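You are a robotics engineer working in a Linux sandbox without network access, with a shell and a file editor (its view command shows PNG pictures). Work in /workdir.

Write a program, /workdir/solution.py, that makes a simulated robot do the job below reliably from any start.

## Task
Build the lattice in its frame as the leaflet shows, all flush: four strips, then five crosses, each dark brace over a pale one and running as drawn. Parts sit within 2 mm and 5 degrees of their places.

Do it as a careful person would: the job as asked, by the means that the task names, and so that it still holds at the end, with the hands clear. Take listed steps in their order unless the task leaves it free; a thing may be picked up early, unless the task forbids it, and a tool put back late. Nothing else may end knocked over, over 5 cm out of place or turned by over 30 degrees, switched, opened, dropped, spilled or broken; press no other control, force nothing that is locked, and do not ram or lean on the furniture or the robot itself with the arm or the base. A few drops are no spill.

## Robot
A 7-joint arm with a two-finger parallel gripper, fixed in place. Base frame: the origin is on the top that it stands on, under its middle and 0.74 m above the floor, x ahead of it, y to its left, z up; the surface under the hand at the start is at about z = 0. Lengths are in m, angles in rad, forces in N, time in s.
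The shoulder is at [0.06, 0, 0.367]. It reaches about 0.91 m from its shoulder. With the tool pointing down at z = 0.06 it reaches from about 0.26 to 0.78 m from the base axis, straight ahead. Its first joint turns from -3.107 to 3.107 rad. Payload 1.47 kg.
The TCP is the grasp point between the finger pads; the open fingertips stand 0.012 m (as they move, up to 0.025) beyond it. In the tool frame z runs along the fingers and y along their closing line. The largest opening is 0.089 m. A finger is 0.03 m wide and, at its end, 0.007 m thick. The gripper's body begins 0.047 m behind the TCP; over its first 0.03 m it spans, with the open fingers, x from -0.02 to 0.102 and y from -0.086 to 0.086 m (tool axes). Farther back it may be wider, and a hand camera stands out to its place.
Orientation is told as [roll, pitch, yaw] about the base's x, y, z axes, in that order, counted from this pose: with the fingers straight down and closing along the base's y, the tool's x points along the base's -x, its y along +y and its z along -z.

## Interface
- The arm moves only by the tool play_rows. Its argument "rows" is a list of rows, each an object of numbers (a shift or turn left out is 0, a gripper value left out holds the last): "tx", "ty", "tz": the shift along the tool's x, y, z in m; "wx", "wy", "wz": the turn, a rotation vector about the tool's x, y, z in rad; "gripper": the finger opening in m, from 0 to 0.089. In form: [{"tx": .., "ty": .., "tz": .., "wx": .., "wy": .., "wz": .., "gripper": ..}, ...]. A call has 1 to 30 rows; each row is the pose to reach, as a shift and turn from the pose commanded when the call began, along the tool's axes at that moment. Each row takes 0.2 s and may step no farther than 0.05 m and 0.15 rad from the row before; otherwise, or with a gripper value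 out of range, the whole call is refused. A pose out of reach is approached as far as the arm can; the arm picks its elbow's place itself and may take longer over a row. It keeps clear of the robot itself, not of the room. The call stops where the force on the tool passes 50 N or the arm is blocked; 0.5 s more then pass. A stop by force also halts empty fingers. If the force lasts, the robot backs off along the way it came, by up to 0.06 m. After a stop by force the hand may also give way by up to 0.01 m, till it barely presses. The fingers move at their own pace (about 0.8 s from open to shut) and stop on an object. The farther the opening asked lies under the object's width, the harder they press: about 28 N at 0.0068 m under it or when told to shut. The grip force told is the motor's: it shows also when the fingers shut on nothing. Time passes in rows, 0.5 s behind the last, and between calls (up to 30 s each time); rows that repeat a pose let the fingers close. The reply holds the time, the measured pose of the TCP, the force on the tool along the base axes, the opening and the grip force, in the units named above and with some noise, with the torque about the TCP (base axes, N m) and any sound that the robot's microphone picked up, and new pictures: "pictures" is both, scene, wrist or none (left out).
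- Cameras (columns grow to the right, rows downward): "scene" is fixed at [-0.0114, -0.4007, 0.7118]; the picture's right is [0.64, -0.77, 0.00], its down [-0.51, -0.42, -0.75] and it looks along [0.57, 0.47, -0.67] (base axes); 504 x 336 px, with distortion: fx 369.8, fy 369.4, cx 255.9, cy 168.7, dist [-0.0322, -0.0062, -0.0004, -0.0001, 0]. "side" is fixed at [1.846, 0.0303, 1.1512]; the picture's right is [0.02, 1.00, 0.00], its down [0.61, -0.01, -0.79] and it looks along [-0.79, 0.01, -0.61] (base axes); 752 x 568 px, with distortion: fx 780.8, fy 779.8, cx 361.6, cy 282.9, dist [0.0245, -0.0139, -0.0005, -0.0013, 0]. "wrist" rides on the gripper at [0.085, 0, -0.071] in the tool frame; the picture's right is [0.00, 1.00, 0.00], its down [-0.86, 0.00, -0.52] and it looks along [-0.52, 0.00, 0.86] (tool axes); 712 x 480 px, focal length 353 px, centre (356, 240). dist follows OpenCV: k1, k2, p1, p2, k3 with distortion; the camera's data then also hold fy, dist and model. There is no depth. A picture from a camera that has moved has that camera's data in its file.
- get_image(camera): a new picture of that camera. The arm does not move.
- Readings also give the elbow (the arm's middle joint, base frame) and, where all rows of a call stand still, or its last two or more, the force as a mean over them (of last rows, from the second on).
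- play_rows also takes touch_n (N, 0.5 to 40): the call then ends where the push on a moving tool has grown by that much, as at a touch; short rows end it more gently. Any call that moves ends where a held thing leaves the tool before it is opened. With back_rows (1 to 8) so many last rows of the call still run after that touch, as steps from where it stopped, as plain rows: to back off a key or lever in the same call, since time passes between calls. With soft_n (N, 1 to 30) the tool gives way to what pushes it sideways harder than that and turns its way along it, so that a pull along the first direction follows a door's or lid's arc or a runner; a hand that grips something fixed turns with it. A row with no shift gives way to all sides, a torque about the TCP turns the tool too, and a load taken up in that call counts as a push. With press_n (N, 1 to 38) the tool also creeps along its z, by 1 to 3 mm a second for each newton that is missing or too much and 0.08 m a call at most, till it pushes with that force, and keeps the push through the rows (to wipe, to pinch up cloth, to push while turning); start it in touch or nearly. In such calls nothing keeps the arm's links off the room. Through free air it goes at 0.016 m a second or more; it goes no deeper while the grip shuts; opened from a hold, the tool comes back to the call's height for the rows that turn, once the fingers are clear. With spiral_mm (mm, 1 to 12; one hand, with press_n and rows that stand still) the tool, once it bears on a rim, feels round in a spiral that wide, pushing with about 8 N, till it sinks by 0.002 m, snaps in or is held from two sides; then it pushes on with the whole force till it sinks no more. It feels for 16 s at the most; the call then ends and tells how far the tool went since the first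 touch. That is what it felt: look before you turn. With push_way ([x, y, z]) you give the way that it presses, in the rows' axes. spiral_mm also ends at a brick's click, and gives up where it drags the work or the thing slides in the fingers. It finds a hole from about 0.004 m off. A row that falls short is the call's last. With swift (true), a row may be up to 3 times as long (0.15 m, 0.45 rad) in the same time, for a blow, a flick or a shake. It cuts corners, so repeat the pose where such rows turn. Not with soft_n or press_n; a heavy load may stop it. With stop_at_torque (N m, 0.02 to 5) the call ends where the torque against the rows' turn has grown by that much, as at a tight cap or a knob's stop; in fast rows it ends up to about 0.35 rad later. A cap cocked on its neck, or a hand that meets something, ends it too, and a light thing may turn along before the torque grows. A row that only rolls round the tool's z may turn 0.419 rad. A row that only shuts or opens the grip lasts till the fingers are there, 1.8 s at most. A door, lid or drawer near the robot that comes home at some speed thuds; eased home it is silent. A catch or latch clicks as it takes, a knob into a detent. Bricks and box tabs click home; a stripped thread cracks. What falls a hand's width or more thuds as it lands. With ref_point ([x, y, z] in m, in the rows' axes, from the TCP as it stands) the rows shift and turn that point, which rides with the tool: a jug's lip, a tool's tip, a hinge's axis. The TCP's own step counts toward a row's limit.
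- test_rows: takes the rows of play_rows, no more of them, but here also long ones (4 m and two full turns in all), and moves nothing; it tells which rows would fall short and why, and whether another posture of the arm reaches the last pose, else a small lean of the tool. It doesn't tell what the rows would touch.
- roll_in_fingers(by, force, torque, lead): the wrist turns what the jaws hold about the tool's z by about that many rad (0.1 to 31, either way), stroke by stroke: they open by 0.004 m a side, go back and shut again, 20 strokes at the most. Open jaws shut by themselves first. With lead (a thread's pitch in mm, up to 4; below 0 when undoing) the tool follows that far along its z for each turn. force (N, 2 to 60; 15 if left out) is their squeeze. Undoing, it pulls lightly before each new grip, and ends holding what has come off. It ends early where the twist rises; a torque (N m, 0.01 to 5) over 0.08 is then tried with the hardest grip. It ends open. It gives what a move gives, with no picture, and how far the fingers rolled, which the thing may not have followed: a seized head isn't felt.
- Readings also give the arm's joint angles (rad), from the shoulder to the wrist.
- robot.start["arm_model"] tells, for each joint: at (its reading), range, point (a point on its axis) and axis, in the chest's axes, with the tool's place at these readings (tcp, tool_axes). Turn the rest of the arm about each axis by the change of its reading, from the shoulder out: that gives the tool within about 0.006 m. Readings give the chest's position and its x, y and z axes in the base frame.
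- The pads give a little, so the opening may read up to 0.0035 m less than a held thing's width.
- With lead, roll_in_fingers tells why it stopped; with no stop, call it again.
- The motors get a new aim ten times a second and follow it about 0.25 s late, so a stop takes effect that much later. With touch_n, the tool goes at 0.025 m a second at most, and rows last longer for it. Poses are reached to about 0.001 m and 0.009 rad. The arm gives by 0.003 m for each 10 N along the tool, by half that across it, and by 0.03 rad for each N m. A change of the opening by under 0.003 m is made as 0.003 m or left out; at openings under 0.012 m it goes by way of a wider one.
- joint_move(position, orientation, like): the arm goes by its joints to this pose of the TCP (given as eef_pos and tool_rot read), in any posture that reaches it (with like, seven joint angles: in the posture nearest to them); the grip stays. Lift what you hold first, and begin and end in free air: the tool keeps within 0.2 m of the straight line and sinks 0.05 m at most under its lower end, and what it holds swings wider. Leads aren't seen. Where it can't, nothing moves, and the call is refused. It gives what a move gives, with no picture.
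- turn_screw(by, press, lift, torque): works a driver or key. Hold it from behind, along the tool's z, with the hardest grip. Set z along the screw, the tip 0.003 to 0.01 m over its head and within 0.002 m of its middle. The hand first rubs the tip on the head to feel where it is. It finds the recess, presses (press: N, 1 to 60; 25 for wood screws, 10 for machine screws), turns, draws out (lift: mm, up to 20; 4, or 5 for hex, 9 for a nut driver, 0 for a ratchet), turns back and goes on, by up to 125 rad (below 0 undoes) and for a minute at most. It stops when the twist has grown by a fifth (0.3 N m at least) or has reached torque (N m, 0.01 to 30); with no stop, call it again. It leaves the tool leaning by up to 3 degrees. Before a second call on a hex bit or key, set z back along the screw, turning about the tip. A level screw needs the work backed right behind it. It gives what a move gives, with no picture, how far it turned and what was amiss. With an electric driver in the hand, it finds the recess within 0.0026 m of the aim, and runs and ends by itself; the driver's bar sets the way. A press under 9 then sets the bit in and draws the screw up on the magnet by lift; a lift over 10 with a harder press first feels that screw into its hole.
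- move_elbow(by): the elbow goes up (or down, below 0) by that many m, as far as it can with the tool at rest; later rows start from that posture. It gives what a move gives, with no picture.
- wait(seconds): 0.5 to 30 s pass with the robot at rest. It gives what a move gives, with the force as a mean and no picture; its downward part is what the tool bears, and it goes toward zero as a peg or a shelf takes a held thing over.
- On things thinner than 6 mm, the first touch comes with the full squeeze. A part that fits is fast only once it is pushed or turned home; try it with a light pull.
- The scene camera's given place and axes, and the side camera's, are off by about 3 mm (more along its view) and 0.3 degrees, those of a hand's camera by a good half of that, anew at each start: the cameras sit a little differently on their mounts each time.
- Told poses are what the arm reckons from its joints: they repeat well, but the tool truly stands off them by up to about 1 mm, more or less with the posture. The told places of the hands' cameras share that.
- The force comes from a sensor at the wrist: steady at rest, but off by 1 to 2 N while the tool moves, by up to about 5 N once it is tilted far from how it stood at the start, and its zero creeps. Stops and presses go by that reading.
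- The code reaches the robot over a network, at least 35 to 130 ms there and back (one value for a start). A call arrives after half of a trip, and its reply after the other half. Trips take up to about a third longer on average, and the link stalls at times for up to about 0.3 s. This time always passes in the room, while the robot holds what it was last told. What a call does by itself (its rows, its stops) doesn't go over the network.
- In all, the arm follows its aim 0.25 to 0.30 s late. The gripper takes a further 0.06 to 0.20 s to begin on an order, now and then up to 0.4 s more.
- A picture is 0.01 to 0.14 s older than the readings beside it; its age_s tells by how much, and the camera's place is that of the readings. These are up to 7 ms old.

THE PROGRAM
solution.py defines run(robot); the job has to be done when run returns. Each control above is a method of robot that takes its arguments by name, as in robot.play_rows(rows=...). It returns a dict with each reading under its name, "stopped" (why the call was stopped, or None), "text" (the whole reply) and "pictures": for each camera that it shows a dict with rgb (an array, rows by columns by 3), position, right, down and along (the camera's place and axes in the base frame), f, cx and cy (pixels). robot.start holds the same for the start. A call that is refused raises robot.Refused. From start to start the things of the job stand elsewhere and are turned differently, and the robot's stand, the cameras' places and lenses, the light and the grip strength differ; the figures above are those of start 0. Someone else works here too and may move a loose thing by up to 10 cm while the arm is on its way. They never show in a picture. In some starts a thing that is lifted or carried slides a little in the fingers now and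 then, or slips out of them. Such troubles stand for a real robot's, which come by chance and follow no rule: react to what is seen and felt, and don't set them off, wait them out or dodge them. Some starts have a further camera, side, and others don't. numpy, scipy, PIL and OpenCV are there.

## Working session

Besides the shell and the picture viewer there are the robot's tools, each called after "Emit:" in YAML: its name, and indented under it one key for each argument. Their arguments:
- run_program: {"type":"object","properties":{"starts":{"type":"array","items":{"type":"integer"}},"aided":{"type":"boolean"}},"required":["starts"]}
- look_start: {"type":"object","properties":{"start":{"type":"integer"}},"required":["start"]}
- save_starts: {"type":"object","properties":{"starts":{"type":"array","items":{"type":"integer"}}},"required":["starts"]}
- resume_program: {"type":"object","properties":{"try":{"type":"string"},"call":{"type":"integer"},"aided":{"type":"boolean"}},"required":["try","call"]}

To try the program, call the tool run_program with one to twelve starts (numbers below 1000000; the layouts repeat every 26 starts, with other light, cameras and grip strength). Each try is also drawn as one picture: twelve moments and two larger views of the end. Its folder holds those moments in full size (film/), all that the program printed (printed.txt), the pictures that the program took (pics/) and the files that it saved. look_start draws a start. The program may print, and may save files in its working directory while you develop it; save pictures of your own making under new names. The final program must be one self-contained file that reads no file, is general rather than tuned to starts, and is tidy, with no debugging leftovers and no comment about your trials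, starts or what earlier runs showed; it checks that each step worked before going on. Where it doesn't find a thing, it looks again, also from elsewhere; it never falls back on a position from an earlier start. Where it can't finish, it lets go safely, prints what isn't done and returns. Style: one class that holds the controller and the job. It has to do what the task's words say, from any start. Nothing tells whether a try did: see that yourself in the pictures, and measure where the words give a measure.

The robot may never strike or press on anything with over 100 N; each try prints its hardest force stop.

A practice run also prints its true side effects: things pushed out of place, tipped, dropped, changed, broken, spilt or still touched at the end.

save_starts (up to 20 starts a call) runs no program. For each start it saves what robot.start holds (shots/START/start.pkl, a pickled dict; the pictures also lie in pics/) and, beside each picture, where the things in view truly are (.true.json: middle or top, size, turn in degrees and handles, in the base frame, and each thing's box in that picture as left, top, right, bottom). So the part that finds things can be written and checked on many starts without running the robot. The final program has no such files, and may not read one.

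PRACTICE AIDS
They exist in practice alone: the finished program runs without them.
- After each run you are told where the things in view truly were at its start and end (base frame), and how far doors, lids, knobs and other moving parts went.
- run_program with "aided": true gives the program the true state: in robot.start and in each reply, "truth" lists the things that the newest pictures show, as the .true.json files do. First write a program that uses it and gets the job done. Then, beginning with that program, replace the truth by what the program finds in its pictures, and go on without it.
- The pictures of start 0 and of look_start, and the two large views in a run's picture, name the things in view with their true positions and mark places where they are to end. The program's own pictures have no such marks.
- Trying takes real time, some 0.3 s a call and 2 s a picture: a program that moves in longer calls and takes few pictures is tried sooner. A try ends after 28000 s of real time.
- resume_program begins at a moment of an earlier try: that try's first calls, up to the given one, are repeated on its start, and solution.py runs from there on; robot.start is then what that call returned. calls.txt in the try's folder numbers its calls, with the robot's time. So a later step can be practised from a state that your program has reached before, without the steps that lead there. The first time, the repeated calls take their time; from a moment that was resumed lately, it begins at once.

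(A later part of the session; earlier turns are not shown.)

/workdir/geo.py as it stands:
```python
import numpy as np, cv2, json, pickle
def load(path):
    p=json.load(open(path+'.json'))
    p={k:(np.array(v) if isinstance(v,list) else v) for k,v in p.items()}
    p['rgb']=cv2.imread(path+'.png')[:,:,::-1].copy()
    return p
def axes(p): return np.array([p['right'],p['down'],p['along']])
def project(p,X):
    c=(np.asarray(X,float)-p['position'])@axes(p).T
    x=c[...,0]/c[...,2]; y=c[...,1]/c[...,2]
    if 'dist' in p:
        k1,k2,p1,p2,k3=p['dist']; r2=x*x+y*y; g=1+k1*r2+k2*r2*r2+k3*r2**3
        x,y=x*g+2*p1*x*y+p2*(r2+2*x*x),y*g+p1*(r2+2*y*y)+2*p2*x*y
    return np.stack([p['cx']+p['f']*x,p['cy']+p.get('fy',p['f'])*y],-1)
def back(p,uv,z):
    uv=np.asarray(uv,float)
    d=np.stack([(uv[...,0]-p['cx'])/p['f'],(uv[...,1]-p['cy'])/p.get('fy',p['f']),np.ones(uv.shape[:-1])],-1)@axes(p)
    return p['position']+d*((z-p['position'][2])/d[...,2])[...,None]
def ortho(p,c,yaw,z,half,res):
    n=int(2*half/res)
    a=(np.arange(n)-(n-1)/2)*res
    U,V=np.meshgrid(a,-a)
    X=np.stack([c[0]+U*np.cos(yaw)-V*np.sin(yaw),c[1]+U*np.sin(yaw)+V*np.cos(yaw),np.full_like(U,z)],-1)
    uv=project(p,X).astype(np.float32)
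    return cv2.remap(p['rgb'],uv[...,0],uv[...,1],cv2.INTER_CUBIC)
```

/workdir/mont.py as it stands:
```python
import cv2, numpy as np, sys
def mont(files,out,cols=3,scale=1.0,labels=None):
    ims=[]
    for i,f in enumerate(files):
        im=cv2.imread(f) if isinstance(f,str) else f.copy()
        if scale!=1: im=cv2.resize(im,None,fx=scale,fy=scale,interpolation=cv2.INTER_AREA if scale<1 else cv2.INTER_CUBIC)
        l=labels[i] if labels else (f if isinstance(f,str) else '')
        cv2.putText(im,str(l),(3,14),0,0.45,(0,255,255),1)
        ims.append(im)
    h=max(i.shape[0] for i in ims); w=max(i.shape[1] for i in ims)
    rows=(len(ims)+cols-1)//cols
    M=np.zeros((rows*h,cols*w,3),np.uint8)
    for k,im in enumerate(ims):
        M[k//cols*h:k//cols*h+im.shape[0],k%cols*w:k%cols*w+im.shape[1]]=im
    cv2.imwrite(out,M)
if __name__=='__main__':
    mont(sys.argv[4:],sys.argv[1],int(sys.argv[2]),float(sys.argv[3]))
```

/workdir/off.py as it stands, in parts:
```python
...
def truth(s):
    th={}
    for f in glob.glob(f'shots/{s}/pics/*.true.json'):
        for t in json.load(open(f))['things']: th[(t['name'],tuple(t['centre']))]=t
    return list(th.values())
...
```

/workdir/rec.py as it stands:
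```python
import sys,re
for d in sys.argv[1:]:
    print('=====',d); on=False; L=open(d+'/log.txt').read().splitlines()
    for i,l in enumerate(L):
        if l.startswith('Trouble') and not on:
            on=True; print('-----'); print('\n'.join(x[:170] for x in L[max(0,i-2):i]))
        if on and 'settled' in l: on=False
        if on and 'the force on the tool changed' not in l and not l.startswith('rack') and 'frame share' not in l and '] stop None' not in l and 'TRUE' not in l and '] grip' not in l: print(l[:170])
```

```bash
cd /workdir && python3 rec.py runs/023_start13 | head -150 | cut -c1-200
```

```text
===== runs/023_start13
-----
[62 127s] stop None [ 0.  -0.3 -0.4] [301.9 -20.9 100. ] ['out of reach, approached as far as the arm can']
[62 127s] PRACTICE DROP row 3 of 16
Trouble with a long strip: practice drop.
[75 151s]    truly [350.  22.   3.] 131.0 90 [0.0, 0.006]
   stray long [349.87  20.93   2.65] [ 89.48   0.39 131.19] scores [34.51 34.49 33.81 33.8 ] share 1.00 before -25.70
[75 151s] ANYHOW [-87.64  20.82  -9.81] lean 0 opening 30.1 bite 5.7
[80 167s]    width 20.0 short by 1.3
[82 171s] SET DOWN ease 1.00 leans tool 29
[85 180s]    short by 4.4
[91 194s]    foot at 19.4
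[102 214s]    truly [546. -38.   3.] -135.0 90 [0.0, 0.006]
   stray long [546.97 -38.77   2.45] [-91.27  -0.29  44.94] scores [31.91 31.91 30.63 30.64] share 1.00 before -20.38
[102 214s] ANYHOW [-87.39 -22.06 -10.49] lean 0 opening 30.1 bite 4.3
[105 225s]    width 20.0 short by 1.1
[107 229s] SET DOWN ease 1.00 leans tool 31
[109 236s]    short by -0.9
[115 252s]    foot at 5.4
[125 271s]    truly [541. -33.  10.] -135.0 0 [0.0, 0.02]
   stray long [541.84 -33.75  11.42] [-1.99  0.   44.97] scores [15.18 15.18 15.12 15.12] share 0.99 before -10.96
[125 271s]    standing share 0.96 [541.64 -33.98  19.87] ends 0.1
[125 271s] ANYHOW [-0.   -3.88 15.19] lean 0 opening 15.7 bite 8.9
[128 282s]    width 6.1 short by 0.6
[130 286s] SET DOWN ease 1.00  tool 2
[132 291s]    short by 1.9
[142 309s]    truly [562. -53.  10.] -135.0 0 [0.0, 0.02]
   stray long [562.59 -53.63  10.72] [-1.2  -0.05 44.88] scores [18.74 18.75 18.48 18.47] share 1.00 before -16.27
[142 309s]    standing share 0.96 [562.57 -53.68  19.72] ends -0.0
[142 309s] GRASP long faces lean 0 q7 -0.9 margin 0.158
[145 317s] part long score 1.30 share 0.96 fit [-0.14  0.11  0.16  0.01] grow 0.33
[152 329s] held share 0.93 [ 0.1  -0.13 -0.03  0.    1.05  0.01] grow 0.26 w 0.0061
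-----
[176 377s] grip 0.0061 27.1 err [-0.34  0.25 -0.2  -1.56  2.08  2.17]
[178 380s] PRACTICE DROP row 3 of 12
Trouble with a short strip: practice drop.
[188 401s]    truly [351.  28.   3.] 127.0 90 [0.0, 0.006]
   stray short [351.87  27.12   2.74] [ 93.89   0.15 127.01] scores [34.49 34.5  33.29 33.27] share 1.00 before -26.86
[188 401s] ANYHOW [-82.55  21.05 -11.43] lean 0 opening 30.4 bite 4.8
[192 415s]    width 20.0 short by 1.2
[194 420s] SET DOWN ease 1.00 leans tool 34
[197 429s]    short by 4.9
[203 443s]    foot at 19.2
[214 462s]    truly [547. -38.   3.] -135.0 90 [0.0, 0.006]
   stray short [547.52 -38.34   3.13] [-88.9    0.14  45.04] scores [31.31 31.32 30.38 30.41] share 1.00 before -19.73
[214 462s] ANYHOW [-93.3  -24.08  -9.54] lean 24 opening 30.1 bite 4.6
[217 474s] DRAG [-8.48 -8.49  0.  ] merit 0.95
[230 499s]    truly [540. -46.   3.] -135.0 90 [0.0, 0.006]
   stray short [540.66 -46.18   2.55] [-94.66   0.15  45.02] scores [32.06 32.06 31.1  31.11] share 1.00 before -20.30
[230 499s] ANYHOW [-82.56 -21.21 -11.73] lean 0 opening 30.4 bite 4.5
[234 514s]    width 20.0 short by 1.3
[236 518s] SET DOWN ease 1.00 leans tool 35
[238 524s]    short by 0.4
[244 540s]    foot at 5.2
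[255 559s]    truly [541. -33.  10.] -135.0 0 [0.0, 0.02]
   stray short [541.96 -34.02  11.58] [-2.09  0.22 45.  ] scores [15.43 15.41 15.14 15.11] share 0.99 before -11.46
[255 559s]    standing share 1.00 [541.53 -34.31  20.13] ends 0.1
[255 559s] ANYHOW [-0.1  -3.92 15.03] lean 0 opening 15.7 bite 9.1
[258 570s]    width 6.1 short by 0.6
[260 574s] SET DOWN ease 1.00  tool 2
[262 579s]    short by 1.9
[272 598s]    truly [561. -53.  10.] -135.0 0 [0.0, 0.02]
   stray short [561.39 -54.39  11.05] [-1.04 -0.08 45.07] scores [18.73 18.33 18.31 18.71] share 1.00 before -16.33
[272 598s]    standing share 1.00 [561.56 -54.19  20.15] ends 0.1
[272 598s] GRASP short faces lean 0 q7 -0.9 margin 0.157
[276 607s] part short score 1.30 share 1.00 fit [-0.13  0.19 -0.11  0.47] grow 0.29
[283 621s] held share 0.96 [ 0.92  0.01  0.05  0.   -0.82 -1.34] grow 0.22 w 0.0061
-----
[338 724s] grip 0.0061 27.2 err [ 0.11 -0.25 -0.66 -2.   -0.    0.3 ]
[340 727s] PRACTICE DROP row 0 of 22
Trouble with a pale brace: practice drop.
[351 748s]    truly [699. 121.  18.] 134.0 0 [0.008, 0.028]
   stray pale [699.67 120.24  18.63] [ -1.41   0.96 133.64] scores [15.36 15.34 15.04 14.99] share 0.99 before -0.31
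[351 748s]    standing share 0.96 [699.5  120.27  27.63] ends -0.1
[351 748s] GRASP pale faces lean 0 q7 1.0 margin 0.053
[354 756s] part pale score 1.14 share 1.00 fit [-0.15 -0.26  0.1   0.03] grow 0.25
[362 772s] held share 0.83 [-1.28  0.57  0.02  0.   -0.34 -0.32] grow 0.22 w 0.0061
-----
[503 1033s] grip 0.0061 27.4 err [-0.12 -0.03 -0.51  2.   -0.   -2.93]
[505 1036s] PRACTICE DROP row 19 of 22
Trouble with a dark brace: practice drop.
[515 1059s]    truly [402. 103.  35.] -83.0 90 [0.032, 0.038]
   stray dark [402.16 102.7   32.28] [-87.43   1.63  97.55] scores [30.96 30.97 29.81 29.75] share 0.99 before -34.03
[515 1059s] ANYHOW [  9.66 -23.45  -8.95] lean 24 opening 30.2 bite 5.1
[519 1074s]    width 20.0 short by 1.7
[521 1078s] SET DOWN ease 1.00 leans tool 35
[523 1084s]    short by 0.3
[529 1101s]    foot at 5.2
[539 1119s]    truly [542. -33.  10.] -135.0 0 [0.0, 0.02]
   stray dark [542.1  -33.04   9.8 ] [ 1.18 -2.66 45.7 ] scores [12.09 12.09 11.65 11.64] share 0.96 before -11.58
[539 1119s]    standing share 0.98 [542.25 -33.35  19.41] ends 0.1
[539 1119s] ANYHOW [ 1.25 -2.44 16.98] lean 0 opening 15.4 bite 7.8
[542 1130s]    width 6.1 short by 1.1
[544 1134s] SET DOWN ease 1.00  tool 3
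[546 1139s]    short by 2.2
[556 1157s]    truly [562. -53.  10.] -135.0 0 [0.0, 0.02]
   stray dark [562.37 -54.11  10.54] [ 0.   -0.16 44.68] scores [13.83 12.97 12.9  13.71] share 0.92 before -17.48
[556 1157s]    standing share 1.00 [562.43 -54.15  19.35] ends 0.0
[556 1157s] GRASP dark faces lean 0 q7 -0.9 margin 0.156
[559 1165s] part dark score 1.26 share 1.00 fit [-0.17  0.12  0.01 -0.25] grow 0.10
[566 1177s] held share 0.70 [-0.92  0.35 -0.09  0.    0.25 -0.8 ] grow -0.25 w 0.0061
-----
[611 1260s] grip 0.0061 27.6 err [-0.34  0.06 -0.03  0.   -4.    2.06]
[613 1263s] PRACTICE DROP row 8 of 9
Trouble with a dark brace: practice drop.
[623 1284s]    truly [579. 103.  22.] 90.0 3 [0.012, 0.032]
   stray dark [580.02 100.85  23.42] [ 2.13  1.3  89.66] scores [14.44 14.45 13.32 13.26] share 0.96 before -19.06
[623 1284s]    standing share 0.73 [580.22 101.71  31.95] ends -0.1
Trouble with a dark brace: it is wedged in.
[632 1300s]    truly [579. 103.  22.] 90.0 3 [0.012, 0.032]
   stray dark [579.9  100.99  23.16] [ 2.82  0.5  89.82] scores [14.26 13.02 12.94 14.21] share 0.96 before -19.49
[632 1300s]    standing share 0.77 [580.04 101.69  31.79] ends 0.0
Trouble with a dark brace: it is wedged in.
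[643 1318s]    truly [579. 103.  22.] 90.0 3 [0.012, 0.032]
   stray dark [579.84 101.18  23.05] [ 2.74  0.7  89.93] scores [14.67 14.66 13.33 13.33] share 0.97 before -19.46
Trouble with a dark brace: it is wedged in.
[652 1334s]    truly [579. 103.  22.] 90.0 3 [0.012, 0.032]
   stray dark [579.98 100.8   23.61] [ 1.89  0.08 89.55] scores [14.3  13.09 13.09 14.27] share 0.96 before -18.93
[652 1334s]    standing share 0.73 [580.14 101.68  32.3 ] ends -0.1
Trouble with a dark brace: it is wedged in.
[663 1352s]    truly [579. 103.  22.] 90.0 3 [0.012, 0.032]
   stray dark [579.83 100.79  23.55] [ 2.78  0.44 89.92] scores [14.09 14.06 12.66 12.81] share 0.96 before -19.45
[663 1352s]    standing share 0.74 [580.04 101.55  32.11] ends -0.0
Trouble with a dark brace: it is wedged in.
[672 1368s]    truly [579. 103.  22.] 90.0 3 [0.012, 0.032]
   stray dark [579.94 101.29  23.44] [ 2.77  1.03 90.  ] scores [14.52 14.53 13.19 13.14] share 0.97 before -19.41
Trouble with a dark brace: it is wedged in.
[683 1386s]    truly [579. 103.  22.] 90.0 3 [0.012, 0.032]
   stray dark [580.13 100.77  23.37] [ 2.12  0.96 89.77] scores [14.52 14.53 13.33 13.27] share 0.96 before -19.06
[683 1386s]    standing share 0.75 [580.19 101.87  32.08] ends -0.1
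Trouble with a dark brace: it is wedged in.
[692 1403s]    truly [579. 103.  22.] 90.0 3 [0.012, 0.032]
   stray dark [579.92 101.2   22.9 ] [ 2.18  0.28 89.79] scores [14.79 14.82 13.5  13.55] share 0.97 before -19.15
[692 1403s]    standing share 0.76 [580.2  101.79  31.54] ends -0.0
Trouble with a dark brace: it is wedged in.
[703 1421s]    truly [579. 103.  22.] 90.0 3 [0.012, 0.032]
   stray dark [579.83 100.92  23.04] [ 1.75  0.99 89.97] scores [14.67 13.47 13.39 14.55] share 0.97 before -18.92
Trouble with a dark brace: it is wedged in.
[712 1437s]    truly [579. 103.  22.] 90.0 3 [0.012, 0.032]
   stray dark [579.96 100.89  23.21] [ 2.45  1.49 89.94] scores [14.76 14.75 13.49 13.49] share 0.97 before -19.27
[712 1437s]    standing share 0.78 [580.07 101.7   31.97] ends -0.0
Trouble with a dark brace: it is wedged in.
[723 1455s]    truly [579. 103.  22.] 90.0 3 [0.012, 0.032]
   stray dark [580.02 101.05  22.95] [ 1.7   1.18 89.64] scores [14.34 14.3  12.99 13.03] share 0.96 before -18.86
[723 1455s]    standing share 0.73 [580.15 101.41  32.  ] ends -0.0
Trouble with a dark brace: it is wedged in.
[732 1472s]    truly [579. 103.  22.] 90.0 3 [0.012, 0.032]
   stray dark [580.06 100.78  23.4 ] [ 2.47  1.17 89.9 ] scores [14.58 14.59 13.28 13.36] share 0.96 before -19.26
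Trouble with a dark brace: it is wedged in.
[743 1490s]    truly [579. 103.  22.] 90.0 3 [0.012, 0.032]
```

```bash
cd /workdir && python3 oc.py runs/023_start13/case623.pkl runs/023_start13/case982.pkl
```

```text
   stray dark [579.84 101.13  23.09] [ 3.49  0.97 89.78] scores [14.45 13.28 13.26 14.38] share 0.96 before -29.54
runs/023_start13/case623.pkl 0.7s True [(array([579., 103.,  22.]), 90.0, 3, [0.012, 0.032])]
   stray dark [579.97 101.26  23.1 ] [ 1.7   0.83 89.77] scores [14.76 13.59 13.54 14.76] share 0.97 before -28.70
runs/023_start13/case982.pkl 0.6s True [(array([579., 103.,  22.]), 90.0, 3, [0.012, 0.032])]
```

View /workdir/v/case0.png

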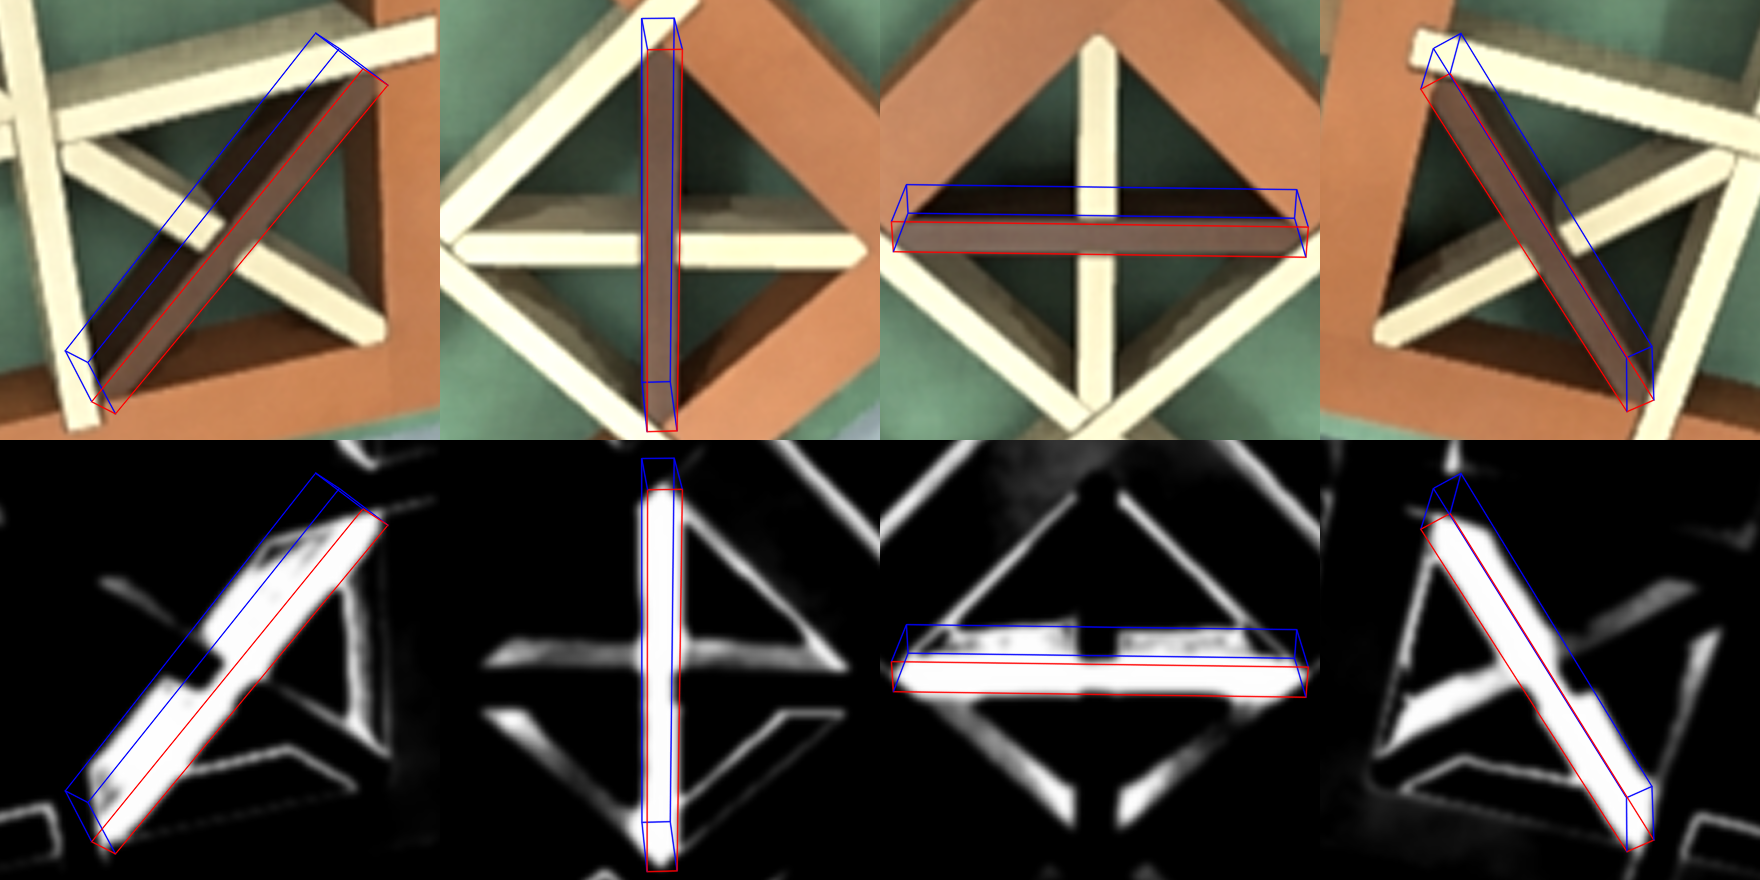

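```bash
cd /workdir && grep -n "SET DOWN\|stopped on its way" runs/023_start9/log.txt | head -20; grep -n "SET DOWN\|stopped on its way" runs/023_start10/log.txt | head; cat off.py; head -5 runs/023_start9/calls.txt
```

```text
224:[372 682s] SET DOWN ease 1.00  tool 0
277:[462 852s] SET DOWN ease 1.00  tool 47
283:Trouble with a dark brace: the arm was stopped on its way.
286:Trouble with a dark brace: the arm was stopped on its way.
290:Trouble with a dark brace: the arm was stopped on its way.
294:Trouble with a dark brace: the arm was stopped on its way.
298:Trouble with a dark brace: the arm was stopped on its way.
302:Trouble with a dark brace: the arm was stopped on its way.
306:Trouble with a dark brace: the arm was stopped on its way.
310:Trouble with a dark brace: the arm was stopped on its way.
314:Trouble with a dark brace: the arm was stopped on its way.
318:Trouble with a dark brace: the arm was stopped on its way.
322:Trouble with a dark brace: the arm was stopped on its way.
326:Trouble with a dark brace: the arm was stopped on its way.
330:Trouble with a dark brace: the arm was stopped on its way.
334:Trouble with a dark brace: the arm was stopped on its way.
338:Trouble with a dark brace: the arm was stopped on its way.
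342:Trouble with a dark brace: the arm was stopped on its way.
346:Trouble with a dark brace: the arm was stopped on its way.
350:Trouble with a dark brace: the arm was stopped on its way.
24:[55 122s] SET DOWN ease 1.00 leans tool 35
35:[80 181s] SET DOWN ease -0.03 leans tool 30
37:Trouble with a long strip: the arm was stopped on its way.
38:[82 186s] SET DOWN ease -0.03 leans tool 30
40:Trouble with a long strip: the arm was stopped on its way.
41:[84 190s] SET DOWN ease -0.03 leans tool 30
43:Trouble with a long strip: the arm was stopped on its way.
44:[86 194s] SET DOWN ease -0.03 leans tool 30
46:Trouble with a long strip: the arm was stopped on its way.
47:[88 199s] SET DOWN ease -0.03 leans tool 30
import glob,sys,time,json,os
import numpy as np, cv2
from geo import load
from mont import mont
np.set_printoptions(precision=2,suppress=True,linewidth=200)
src=open('src/a_head.py').read()+'class LatticeJob:\n'+''.join(open(f).read() for f in sorted(glob.glob('src/[b-y]_*.py')))
exec(compile(src,'job','exec'))
CAM=np.eye(4); a=np.arctan2(.5165,.8562); CAM[:3,:3]=np.array([[0,1,0],[-np.cos(a),0,-np.sin(a)],[-np.sin(a),0,np.cos(a)]]).T; CAM[:3,3]=.085,0,-.071
def new():
    j=LatticeJob.__new__(LatticeJob); j.tip=FINGER_TIP; j.done=[]; j.racks={}; j.taken=set(); j.leaflet=None; j.held=None; j.mount=np.eye(4); j.gain=np.ones(3,np.float32); j.tool=np.eye(4); return j
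def view(j,f,w=.0888):
    p=load(f[:-4] if f.endswith('png') else f)
    if 'wrist' in f:
        C=np.eye(4); C[:3,:3]=np.array([p['right'],p['down'],p['along']]).T; C[:3,3]=p['position']; j.tool=C@np.linalg.inv(CAM); return j.make_view(p,w)
    return j.make_view(p)
def truth(s):
    th={}
    for f in glob.glob(f'shots/{s}/pics/*.true.json'):
        for t in json.load(open(f))['things']: th[(t['name'],tuple(t['centre']))]=t
    return list(th.values())
def draw(j,k=1):
    views,tr,gaps,x=j.dbg; out=[]; i=0
    for v,(p,hit,n,_) in zip(views,tr):
        im=np.clip(v['rgb'][:,:,::-1],0,255).astype(np.uint8).copy(); im[v['free']==0]=im[v['free']==0]//2+np.uint8([60,0,0])
        im=cv2.resize(im,None,fx=k,fy=k,interpolation=cv2.INTER_CUBIC)
        for h in hit:
            cv2.circle(im,tuple(np.round((h+.5)*k-.5).astype(int)),1,(255,0,0) if abs(gaps[i])<.8 else (0,0,255),-1); i+=1
        out.append(im)
    return out
1 1.7 s play_rows
2 8.0 s joint_move
3 9.4 s play_rows
4 9.4 s get_image
5 13.2 s play_rows
```

```bash
cd /workdir && sed -n 255,296p runs/023_start9/log.txt | cut -c1-220; echo ======; sed -n 15,42p runs/023_start10/log.txt | cut -c1-220; echo =====; python3 rec.py runs/023_start2 | head -120 | cut -c1-200
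```

```text
[425 778s]    [-1.95 -3.  ] [-2.21  0.41 -2.1 ] [0.45 3.79] F [-0.09  0.    0.03]
[426 780s]    [ 0.05 -3.  ] [ 0.19 -0.09 -2.5 ] [-0.05  3.39] F [-0.02  0.04  0.14]
[427 781s]    [ 1.05 -3.  ] [ 0.89  0.41 -2.4 ] [0.45 3.49] F [-0.72 -0.16  0.22]
[428 782s]    [ 2.05 -3.  ] [ 0.91  0.37 -2.57] [0.41 3.47] F [-2.52 -0.63  1.12]
[429 784s]    [ 1.65 -3.5 ] [ 1.06  0.3  -3.1 ] [ 0.59 -2.68] F [-2.46 -0.61  0.52]
[430 786s]    [ 0.6 -4. ] [ 0.96  0.3  -3.2 ] [ 0.59 -2.78] F [-1.1  -0.37  0.  ]
[431 787s]    [ 0.03 -4.  ] [ 0.04  0.18 -3.23] [ 0.31 -2.96] F [ 0.09 -0.08  0.06]
[432 789s]    [ 0.03 -7.16] [-0.06 -0.02 -7.03] [ 0.11 -6.76] F [ 0.06 -0.14  0.27]
[433 791s]    [  0.03 -10.31] [-0.06  0.18 -9.43] [ 0.31 -9.16] F [ 0.03 -0.    0.31]
[437 798s]   touch 0.2 F [-1.72 -0.01  6.58]
[438 800s] GRASP dark faces lean 0 q7 -0.1 margin 0.023
[440 803s] part dark score 1.28 share 0.84 fit [ 5.19 -0.1   0.04 -7.49] grow 0.78
[443 809s] grip 0.006 27.1 err [ 0.55  0.13 -0.26 -2.    2.    2.83]
[446 814s] stop None [-0.1  0.3 -0.6] [240.7 188.1 100.2] ['out of reach, approached as far as the arm can']
[446 814s] PRACTICE DROP row 3 of 11
Trouble with a dark brace: practice drop.
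rack braces 1.74 [0.3  0.21] -218.3
[456 835s]    truly [361. 157.  17.] -150.0 90 [0.014, 0.02]
   stray dark [359.99 157.03  14.61] [-90.5   -1.23  30.08] scores [29.89 29.85 27.84 27.84] share 0.96 before -21.62
[456 835s] ANYHOW [ 26.88 -17.86 -14.95] lean 15 opening 31.0 bite 5.3
[459 846s] stop stopped in row 17: the force on the tool changed by as much  [-0.59 -0.35  1.31] [385.6 166.1  33.4] []
[460 848s]    width 20.4 short by 1.7
[462 852s] SET DOWN ease 1.00  tool 47
[465 859s] stop stopped in row 2: the force on the tool changed by as much a [0.3 0.2 0.3] [521.3 179.9  53.6] []
[465 859s]    short by 39.5
[472 870s] stop None [-0.4  0.4 -0.1] [546.8 197.5 200.1] ['out of reach, approached as far as the arm can']
[475 875s] stop None [-0.4  0.1  0. ] [577.3 167.5 199.7] ['out of reach, approached as far as the arm can']
[476 876s] stop None [-0.2  0.3 -0.3] [570.8 161.  199.3] ['out of reach, approached as far as the arm can']
Trouble with a dark brace: the arm was stopped on its way.
[478 880s] stop None [-0.3  0.3 -0.2] [569.  159.9 223.9] ['out of reach, approached as far as the arm can']
[479 881s] stop None [-0.3  0.3 -0.3] [569.  159.9 223.9] ['out of reach, approached as far as the arm can']
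Trouble with a dark brace: the arm was stopped on its way.
[480 883s] stop None [-0.2  0.1 -0.2] [567.4 158.8 243.2] ['out of reach, approached as far as the arm can']
[481 884s] stop None [-0.2  0.2 -0.4] [567.4 158.6 243.1] ['out of reach, approached as far as the arm can']
[482 885s] stop None [ 0.1  0.4 -0.2] [566.8 157.9 242.1] ['out of reach, approached as far as the arm can']
Trouble with a dark brace: the arm was stopped on its way.
[483 887s] stop None [-0.1  0.2  0. ] [564.9 156.4 258.4] ['out of reach, approached as far as the arm can']
[484 888s] stop None [-0.3  0.1 -0.1] [564.9 156.4 258.3] ['out of reach, approached as far as the arm can']
[485 889s] stop None [-0.2  0.5 -0.3] [563.3 155.8 257.2] ['out of reach, approached as far as the arm can']
Trouble with a dark brace: the arm was stopped on its way.
[486 891s] stop None [-0.1  0.1 -0.1] [561.8 154.6 272.8] ['out of reach, approached as far as the arm can']
[487 892s] stop None [-0.2  0.2  0. ] [561.8 154.6 272.7] ['out of reach, approached as far as the arm can']
======
Trouble with a long strip: practice drop.
[42 91s]    truly [417.  -2.  29.] 179.0 103 [0.0, 0.057]
   stray long [418.06  -2.58  27.58] [-97.8   13.87 179.24] scores [30.47 30.48 29.25 29.23] share 0.99 before -26.10
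rack strips 1.71 [ 0.39 -0.11] -111.0
[50 105s]    truly [417.  -2.  29.] 179.0 103 [0.0, 0.057]
   stray long [418.62  -2.25  27.4 ] [ 92.45 -13.8   -0.69] scores [33.26 33.25 32.17 32.12] share 1.00 before -26.29
[50 105s] ANYHOW [ 39.84  19.71 -10.84] lean 0 opening 30.2 bite 8.6
[52 116s] stop stopped in row 17: the force on the tool changed by as much  [-2.16  0.11  5.37] [452.8  -2.7  57.1] []
[53 118s]    width 20.7 short by 1.5
[55 122s] SET DOWN ease 1.00 leans tool 35
[58 132s] stop stopped in row 13: the force on the tool changed by as much  [ 0.7 -0.9  0. ] [612.3   8.   36.2] []
[58 132s]    short by 10.1
[64 146s] stop stopped in row 7: the force on the tool changed by as much a [ 0.1 -0.4 -0.1] [649.1  29.2  26.2] []
[64 146s]    foot at 19.4
[69 155s] stop None [-0.3 -0.1 -0.1] [610.9  23.  199.6] ['out of reach, approached as far as the arm can']
[75 166s]    truly [631.  47.   3.] 45.0 90 [0.0, 0.006]
   stray long [631.95  46.49   1.9 ] [-90.48   0.13  44.98] scores [31.45 31.48 30.19 30.25] share 1.00 before -21.65
[75 166s] ANYHOW [ 87.45 -22.36 -10.19] lean 0 opening 30.1 bite 4.2
[77 175s] stop stopped in row 16: the force on the tool changed by as much  [-0.3 -0.1  0.3] [694.1 108.2  25.1] []
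[78 177s]    width 20.1 short by 1.3
[80 181s] SET DOWN ease -0.03 leans tool 30
[81 183s] stop None [ 0.1 -0.2 -0.3] [708.8  91.8  99.6] ['out of reach, approached as far as the arm can']
Trouble with a long strip: the arm was stopped on its way.
[82 186s] SET DOWN ease -0.03 leans tool 30
[83 187s] stop None [-0.2 -0.1 -0.4] [709.4  91.8 124.3] ['out of reach, approached as far as the arm can']
Trouble with a long strip: the arm was stopped on its way.
[84 190s] SET DOWN ease -0.03 leans tool 30
[85 192s] stop None [ 0.  -0.2 -0.5] [707.8  91.3 147.4] ['out of reach, approached as far as the arm can']
=====
===== runs/023_start2
-----
[87 169s] stop None [-0.1 -0.2 -0.7] [ 317.8 -170.5   99.9] ['out of reach, approached as far as the arm can']
[87 169s] PRACTICE DROP row 12 of 14
Trouble with a short strip: practice drop.
[97 190s]    truly [532. 132.  35.] 134.0 90 [0.032, 0.038]
   stray short [531.95 131.62  34.03] [ 90.49   0.39 133.86] scores [29.52 29.53 28.68 28.68] share 1.00 before -37.71
[97 190s] ANYHOW [ -0.13  18.27 -10.15] lean 0 opening 30.1 bite 8.0
[101 205s]    width 20.0 short by -0.3
[103 208s] SET DOWN ease 1.00 leans tool 30
[106 217s]    short by 2.3
[112 233s]    foot at 5.1
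[123 252s]    truly [542. -33.  10.] -135.0 0 [0.0, 0.02]
   stray short [541.31 -33.36  10.62] [-1.78 -0.09 45.1 ] scores [14.93 14.93 14.64 14.64] share 0.99 before -11.20
[123 252s]    standing share 1.00 [541.99 -32.76  20.  ] ends 0.1
[123 252s] ANYHOW [ 0.04 -3.8  15.71] lean 0 opening 15.6 bite 8.1
[126 263s]    width 6.0 short by 0.9
[128 266s] SET DOWN ease 1.00  tool 2
[130 272s]    short by 1.5
[140 290s]    truly [562. -53.  10.] -135.0 0 [0.0, 0.02]
   stray short [562.42 -52.92  10.8 ] [-0.28 -0.06 45.2 ] scores [18.17 18.19 18.55 18.57] share 1.00 before -16.20
[140 290s]    standing share 1.00 [562.34 -52.95  19.93] ends 0.0
[140 290s] GRASP short faces lean 0 q7 -0.9 margin 0.157
[144 299s] part short score 1.30 share 1.00 fit [ 0.42  0.16  0.19 -0.29] grow 0.20
[151 312s] held share 0.94 [ 0.51  0.4  -0.    0.    0.22 -1.25] grow 0.18 w 0.006
-----
[261 512s] grip 0.006 24.3 err [ 0.24  0.13 -0.08  2.   -2.    1.67]
[263 516s] PRACTICE DROP row 0 of 21
Trouble with a pale brace: practice drop.
[273 535s]    truly [733. 176.  18.] 128.0 0 [0.008, 0.028]
   stray pale [733.44 175.57  18.85] [ -0.82   0.25 128.31] scores [14.02 14.36 14.35 13.98] share 0.99 before -0.48
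[273 535s]    standing share 0.94 [733.27 175.61  27.51] ends -0.1
[273 535s] GRASP pale faces lean 0 q7 -2.0 margin 0.010
[276 545s] part pale score 1.09 share 1.00 fit [ 0.1  -0.03  0.14 -0.66] grow 0.15
[284 560s] held share 0.77 [ 0.18  0.09 -0.28 -0.   -1.11  0.86] grow 0.19 w 0.006
-----
[376 728s] grip 0.006 24.7 err [-0.26 -0.34  0.49  2.   -2.    2.  ]
[378 732s] PRACTICE DROP row 3 of 23
Trouble with a dark brace: practice drop.
[388 751s]    truly [606. 223.  24.] 148.0 0 [0.014, 0.034]
   stray dark [605.75 222.94  24.35] [  0.79  -0.1  148.17] scores [12.26 12.26 11.26 11.33] share 0.87 before -8.50
[388 751s]    standing share 0.95 [606.27 222.76  33.79] ends -0.1
[388 751s] GRASP dark faces lean 0 q7 0.9 margin 0.115
[391 760s] part dark score 0.88 share 0.95 fit [-0.13 -0.35 -0.07  0.02] grow 0.17
[398 774s] held share 0.57 [-0.83 -0.03  0.03  0.    0.16  0.14] grow 0.03 w 0.006
-----
[418 810s] grip 0.006 24.3 err [-0.51 -0.09 -0.13  4.   -0.01 -2.79]
[420 813s] PRACTICE DROP row 0 of 23
Trouble with a dark brace: practice drop.
[430 832s]    truly [666. 262.  18.] 128.0 0 [0.008, 0.028]
   stray dark [666.31 261.92  17.81] [  1.18   1.13 127.54] scores [9.46 8.79 8.86 9.36] share 0.85 before -0.75
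[430 832s]    standing share 1.00 [666.08 262.06  27.65] ends -0.0
[430 832s] GRASP dark faces lean 0 q7 1.3 margin 0.044
[433 841s] part dark score 1.28 share 0.82 fit [-0.11 -0.05 -0.1   0.55] grow 0.85
[441 856s] held share 0.64 [-1.27  0.02  0.24  0.    1.23  0.03] grow -0.01 w 0.006
-----
[486 934s] grip 0.0768 24.8 err [ 0.11  0.4  -0.7   0.37  1.92 -2.53]
[488 938s] PRACTICE DROP row 3 of 11
Trouble with a dark brace: practice drop.
[498 957s]    truly [645. 292.  17.] 151.0 90 [0.014, 0.02]
   stray dark [645.36 292.07  14.64] [ 81.41  -1.33 152.02] scores [29.95 29.98 27.53 27.46] share 0.95 before -18.33
[506 970s]    truly [645. 292.  17.] 151.0 90 [0.014, 0.02]
   stray dark [645.01 291.66  15.77] [ 75.38   0.38 151.2 ] scores [31.35 31.35 28.51 28.5 ] share 0.97 before -18.95
[506 970s] ANYHOW [26.38 18.36 -7.12] lean 15 opening 29.1 bite 8.0
[510 984s] DRAG [-10.26  -6.22   0.  ] merit 1.04
[522 1007s]    truly [637. 287.  17.] 152.0 90 [0.014, 0.02]
   stray dark [637.44 286.66  15.55] [ 74.76   0.12 151.86] scores [31.24 31.24 27.94 27.95] share 0.98 before -17.81
[522 1007s] ANYHOW [33.87 16.07 -5.62] lean 24 opening 30.9 bite 10.1
[526 1022s]    width 20.0 short by -0.2
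[528 1025s] SET DOWN ease 1.00 leans tool 28
[531 1034s]    short by 10.8
[536 1047s]    foot at 19.1
[548 1067s]    truly [543. -41.   3.] -135.0 90 [0.0, 0.006]
   stray dark [543.44 -41.61   0.15] [-90.82   0.36  45.91] scores [27.76 27.75 26.38 26.49] share 0.99 before -17.89
[548 1067s] DRAG [92.32 26.31  0.  ] merit 0.23
[561 1100s]    truly [612. -23.   3.] -135.0 90 [0.0, 0.006]
   stray dark [612.6  -22.97   0.16] [-90.47  -0.24  45.89] scores [31.91 31.88 30.02 30.05] share 0.98 before -28.14
[561 1100s] DRAG [-66.82 -68.92   0.  ] merit 0.22
[575 1135s]    truly [563. -78.   3.] -135.0 90 [0.0, 0.006]
   stray dark [563.25 -78.28   0.22] [-90.54  -0.19  45.92] scores [32.08 32.07 30.21 30.18] share 0.98 before -21.81
[575 1135s] DRAG [66.78 68.96  0.  ] merit 0.25
[590 1171s]    truly [615. -26.   3.] -135.0 90 [0.0, 0.006]
   stray dark [615.66 -26.1    0.27] [-91.13  -0.1   45.59] scores [32.11 30.23 30.19 31.97] share 0.99 before -28.17
[590 1171s] DRAG [-67.18 -68.58   0.  ] merit 0.23
[605 1208s]    truly [564. -82.   3.] -135.0 90 [0.0, 0.006]
   stray dark [565.31 -82.39   0.21] [-91.1   -0.38  46.  ] scores [32.04 30.18 30.07 31.99] share 0.98 before -21.47
[605 1208s] DRAG [66.69 69.06  0.  ] merit 0.27
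[620 1245s]    truly [611. -37.   3.] -135.0 90 [0.0, 0.006]
   stray dark [611.57 -36.98   0.2 ] [-90.13   0.34  45.44] scores [32.29 32.29 30.32 30.36] share 0.99 before -28.11
[620 1245s] DRAG [21.11 81.3   0.  ] merit 0.21
[634 1280s]    truly [540. -88.   3.] -133.0 90 [0.0, 0.006]
   stray dark [540.99 -90.02  -0.81] [-90.55   0.88  47.3 ] scores [18.08 17.41 17.36 18.08] share 0.98 before -18.35
[642 1294s]    truly [540. -88.   3.] -133.0 90 [0.0, 0.006]
   stray dark [540.89 -88.82  -0.  ] [-90.91  -1.39  47.47] scores [32.45 30.47 30.48 32.22] share 0.99 before -18.54
[642 1294s] DRAG [91.57 28.81  0.  ] merit 0.23
[655 1326s]    truly [610. -66.   3.] -133.0 90 [0.0, 0.006]
   stray dark [611.13 -66.13   0.38] [-90.16  -0.26  47.44] scores [30.42 32.31 32.25 30.34] share 0.98 before -26.31
[655 1326s] DRAG [64.93 70.71  0.  ] merit 0.25
[669 1362s]    truly [663. -11.   3.] -133.0 90 [0.0, 0.006]
   stray dark [663.22 -11.48   0.27] [-90.96  -0.23  47.37] scores [31.91 31.94 29.92 29.97] share 0.98 before -27.81
[669 1362s] DRAG [-91.62 -28.65   0.  ] merit 0.25
[683 1397s]    truly [593. -34.   3.] -132.0 90 [0.0, 0.006]
   stray dark [593.71 -34.24   0.07] [-91.41  -0.2   48.35] scores [32.17 32.18 30.28 30.2 ] share 0.99 before -28.15
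[683 1397s] DRAG [63.8  71.73  0.  ] merit 0.24
[698 1433s]    truly [642.  21.   3.] -132.0 90 [0.0, 0.006]
   stray dark [642.45  20.54   0.22] [-90.48   0.17  48.26] scores [31.89 31.89 29.89 29.87] share 0.98 before -28.17
[698 1433s] DRAG [-63.91 -71.64   0.  ] merit 0.23
[712 1469s]    truly [599. -34.   3.] -132.0 90 [0.0, 0.006]
   stray dark [599.64 -33.91   0.11] [-91.28  -1.22  48.41] scores [31.82 31.98 29.99 30.16] share 0.98 before -27.98
[712 1469s] DRAG [63.73 71.8   0.  ] merit 0.22
[726 1504s]    truly [652.  24.   3.] -132.0 90 [0.0, 0.006]
   stray dark [652.75  23.08   0.  ] [-91.67   0.33  48.46] scores [31.79 29.95 29.88 31.78] share 0.98 before -27.90
[726 1504s] DRAG [-63.66 -71.86   0.  ] merit 0.23
[740 1540s]    truly [607. -32.   3.] -132.0 90 [0.0, 0.006]
   stray dark [607.19 -32.65   0.05] [-91.11  -1.14  48.86] scores [32.22 30.41 30.36 32.11] share 0.99 before -27.94
[740 1540s] DRAG [55.26 63.27  0.  ] merit 0.22
[755 1576s]    truly [652.  17.   3.] -133.0 90 [0.0, 0.006]
   stray dark [653.06  16.89   0.26] [-93.16   1.15  48.34] scores [31.66 29.83 29.71 31.64] share 0.98 before -27.99
[755 1576s] DRAG [-63.82 -71.72   0.  ] merit 0.25
[769 1612s]    truly [605. -40.   3.] -132.0 90 [0.0, 0.006]
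```

```bash
cd /workdir && cat reach.py kin.py | head -80; python3 - <<'E'
from off import *
for s in range(26):
    try: T=truth(s)
    except Exception as e: print(s,e); continue
    d={t['name']:t for t in T}
    print(s,[(k,np.round(np.array(t.get('centre',t.get('top')))[:2]*1e3).astype(int).tolist(),t.get('yaw')) for k,t in d.items() if not any(k.startswith(x) for x in ('long','short','pale','dark'))])
E
```

```text
import json,glob,os,numpy as np
from scipy.spatial.transform import Rotation as Rot
S=np.array([.06,0,.367])
def stretch(tip,R,t):
    z=R[:,2]; p=tip-t*z; h=p-.247*z-S; h[2]=0; d=h-z*(h@z); d/=np.linalg.norm(d)
    return np.linalg.norm(p-.247*z-.076*d-S)
def best(c,yaw,t,rollmax):
    for pitch in range(0,46,1):
        for sg in(1,-1):
            for roll in (0,rollmax,-rollmax):
                R=Rot.from_euler('ZYX',[yaw,sg*pitch,roll+180],degrees=True).as_matrix()
                if .16<stretch(np.array([c[0],c[1],.019]),R,t)<.641: return pitch,roll
    return None
for s in range(26):
    th={}
    for f in glob.glob(f'shots/{s}/pics/*.true.json'):
        for t in json.load(open(f))['things']: th[(t['name'],tuple(t['centre']))]=t
    out=[]
    for (n,c),t in th.items():
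        if 'rack' in n or n=='leaflet': continue
        b=best(c,t['yaw'],.025,0)
        if b!=(0,0): out.append(f"{n[:5]} f{b and b[0]} f5:{(best(c,t['yaw'],.025,5) or [None])[0]} e{(best(c,t['yaw']+90,.015,0) or [None])[0]}")
    print(s,' | '.join(out))
import numpy as np, pickle
from scipy.spatial.transform import Rotation as Rot
class Kin:
    def __init__(s,st):
        m=st['arm_model']; s.at=np.array(m['at']); s.lim=np.array(m['range'])
        c=np.array(st['chest position']); s.pt=np.array(m['point'])+c; s.ax=np.array(m['axis']); s.ax/=np.linalg.norm(s.ax,axis=1)[:,None]
        s.tcp=np.array(m['tcp'])+c; s.R=np.array(m['tool_axes']).T
    def fk(s,q):
        R=np.eye(3); t=np.zeros(3); P=[];A=[]
        Rs=Rot.from_rotvec(s.ax*(np.asarray(q)-s.at)[:,None]).as_matrix()
        for i in range(7):
            P.append(R@s.pt[i]+t); A.append(R@s.ax[i])
            t=t+R@(s.pt[i]-Rs[i]@s.pt[i]); R=R@Rs[i]
        return R@s.tcp+t,R@s.R,np.array(P),np.array(A)
if __name__=='__main__':
    np.set_printoptions(precision=4,suppress=True)
    for n in (0,3):
        k=Kin(pickle.load(open(f'shots/{n}/start.pkl','rb')))
        print(k.fk(np.zeros(7)))
        print(k.fk([0,0,0,2,0,1.1,0]))
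    print(k.fk([2.421, -2.018, -0.874, 2.215, -1.491, 2.206, -3.063])[0],[0.4368, 0.1757, 0.2881])
0 [('leaflet', [303, 364], 30.0), ('brace rack', [678, 318], 34.0)]
1 [('strip rack', [308, -124], 8.0)]
2 [('strip rack', [326, -153], 32.0)]
3 [('strip rack', [352, -169], 79.0)]
4 [('brace rack', [367, 304], 129.0)]
5 []
6 [('leaflet', [304, 348], 41.0), ('brace rack', [679, 254], 37.0)]
7 [('leaflet', [316, 224], 46.0), ('brace rack', [699, 268], 60.0)]
8 [('leaflet', [276, 310], 47.0), ('strip rack', [286, -101], 27.0)]
9 [('leaflet', [360, -247], 132.0), ('brace rack', [301, 207], 142.0)]
10 [('strip rack', [384, -106], 69.0), ('leaflet', [291, 284], 44.0)]
11 [('leaflet', [366, -260], 121.0), ('strip rack', [696, -180], 129.0)]
12 [('strip rack', [325, -56], 76.0)]
13 [('leaflet', [337, 387], 44.0)]
14 [('strip rack', [269, -72], 55.0)]
15 [('leaflet', [355, -216], 130.0)]
16 [('strip rack', [296, -129], 38.0), ('brace rack', [666, 340], 74.0)]
17 [('leaflet', [277, 353], 46.0)]
18 [('strip rack', [271, -73], 52.0), ('leaflet', [284, 337], 49.0)]
19 []
20 [('brace rack', [275, 221], 135.0), ('strip rack', [684, -78], 129.0)]
21 [('leaflet', [396, -239], 139.0), ('strip rack', [719, -132], 155.0)]
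22 [('leaflet', [91, -408], 90.0), ('brace rack', [345, -65], 117.0)]
23 [('leaflet', [323, 317], 49.0), ('strip rack', [298, -101], 45.0)]
24 [('leaflet', [352, -252], 136.0), ('strip rack', [677, -212], 103.0)]
25 [('brace rack', [257, 134], 142.0)]
```

```bash
cd /workdir && cat o8.py | head -60; cat base.py | head -30; cat mkbase.py
```

```text
from off import *
import pickle,re
def survey(d):
    j=new(); j.racks={}; j.taken=set()
    fs=sorted(glob.glob(f'{d}/pics/*wrist.png'))[1:10]
    vs=[view(j,f) for f in fs[:4]]
    c=vs[0]['tool'][:2,3]
    j.frame=j.find_frame(vs,c,.05); j.calibrate(vs); j.leaflet=j.find_leaflet(vs); j.find_racks(vs)
    vs+=[view(j,f) for f in fs[4:]]; j.calibrate(vs)
    return j,vs
if __name__=='__main__':
    j,vs=survey('runs/011_start9')
    ims=[np.clip(v['rgb'][:,:,::-1],0,255).astype(np.uint8) for v in vs[:4]]
    cv2.imwrite('v/a.png',np.vstack([np.hstack(ims[:2]),np.hstack(ims[2:])]))
    j.find_rack(vs[:4],'strips',(.655,-.204),.05,np.arange(0,360,3)*DEG)
import numpy as np, cv2, pickle
from scipy.spatial.transform import Rotation as Rot
R0=np.diag([-1.,1,-1])
def Rz(a): return Rot.from_rotvec([0,0,a]).as_matrix()
def Ry(a): return Rot.from_rotvec([0,a,0]).as_matrix()
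def wrap(a): return (a+np.pi)%(2*np.pi)-np.pi
def ori(head,lean=0): return Rz(head+np.pi)@Ry(-lean)@R0
class Base:
    def __init__(s,robot):
        s.r=robot; s.last=st=robot.start; s.sync()
        m=st['arm_model']; s.at=np.array(m['at']); s.lim=np.array(m['range'])
        c=np.array(st['chest position']); s.pt=np.array(m['point'])+c; s.ax=np.array(m['axis']); s.ax/=np.linalg.norm(s.ax,axis=1)[:,None]
        s.tcp=np.array(m['tcp'])+c; s.Rt=np.array(m['tool_axes']).T
    def fk(s,q):
        R=np.eye(3); t=np.zeros(3); P=[];A=[]
        Rs=Rot.from_rotvec(s.ax*(np.asarray(q)-s.at)[:,None]).as_matrix()
        for i in range(7):
            P.append(R@s.pt[i]+t); A.append(R@s.ax[i])
            t=t+R@(s.pt[i]-Rs[i]@s.pt[i]); R=R@Rs[i]
        return R@s.tcp+t,R@s.Rt,np.array(P),np.array(A)
    def ik(s,p,R):
        az=np.arctan2(p[1],p[0]-.06)
        q=np.array([az,.5,0,1.8,0,.8,wrap(az-np.arctan2(R[1,0],R[0,0]))])
        for _ in range(60):
            a,B,P,A=s.fk(q)
            e=np.r_[p-a,Rot.from_matrix(R@B.T).as_rotvec()*.3]
            J=np.vstack([np.cross(A,a-P).T,A.T*.3]); J[:,2]=0
            q=np.clip(q+np.clip(J.T@np.linalg.solve(J@J.T+1e-4*np.eye(6),e),-.3,.3),s.lim[:,0],s.lim[:,1])
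        return q,np.linalg.norm(e)
    def meas(s):
"""python3 mkbase.py case.pkl -> prints a Base class restoring that state"""
import pickle,sys,numpy as np
c=pickle.load(open(sys.argv[1],'rb'))['state']
def r(x):
    if isinstance(x,np.ndarray): return 'np.array(%r)'%x.tolist()
    if isinstance(x,dict): return '{'+','.join('%r:%s'%(k,r(v)) for k,v in x.items())+'}'
    if isinstance(x,list): return '['+','.join(map(r,x))+']'
    if isinstance(x,tuple): return '('+','.join(map(r,x))+',)'
    if isinstance(x,set): return 'set('+r(list(x))+')'
    return repr(float(x)) if isinstance(x,(np.floating,)) else repr(x)
g=pickle.load(open(sys.argv[1],'rb'))['views'][0]['gain']
print('class Base(LatticeJob):\n    def setup(self):')
for k,v in c.items(): print('        self.%s=%s'%(k,r(v)))
print('        self.gain=np.float32(%r)'%g.tolist())
print('''    def T(self,tag,kind,Y):
        self.look()
        t=min([t for t in self.reply['truth'] if t['name'].startswith(kind)],key=lambda t:np.linalg.norm(np.array(t['centre'])-Y[:3,3]))
        c=carry(np.linalg.inv(Y),t['centre'])
        self.say(tag,'part',c*1e3,'tilt',t['tilt'],'top',t['foot_top_z'],'tip',carry(np.linalg.inv(Y)@self.tool,[0,0,self.tip])*1e3,'F',self.force@Y[:3,:3])
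        return c,t['tilt']
''')
```

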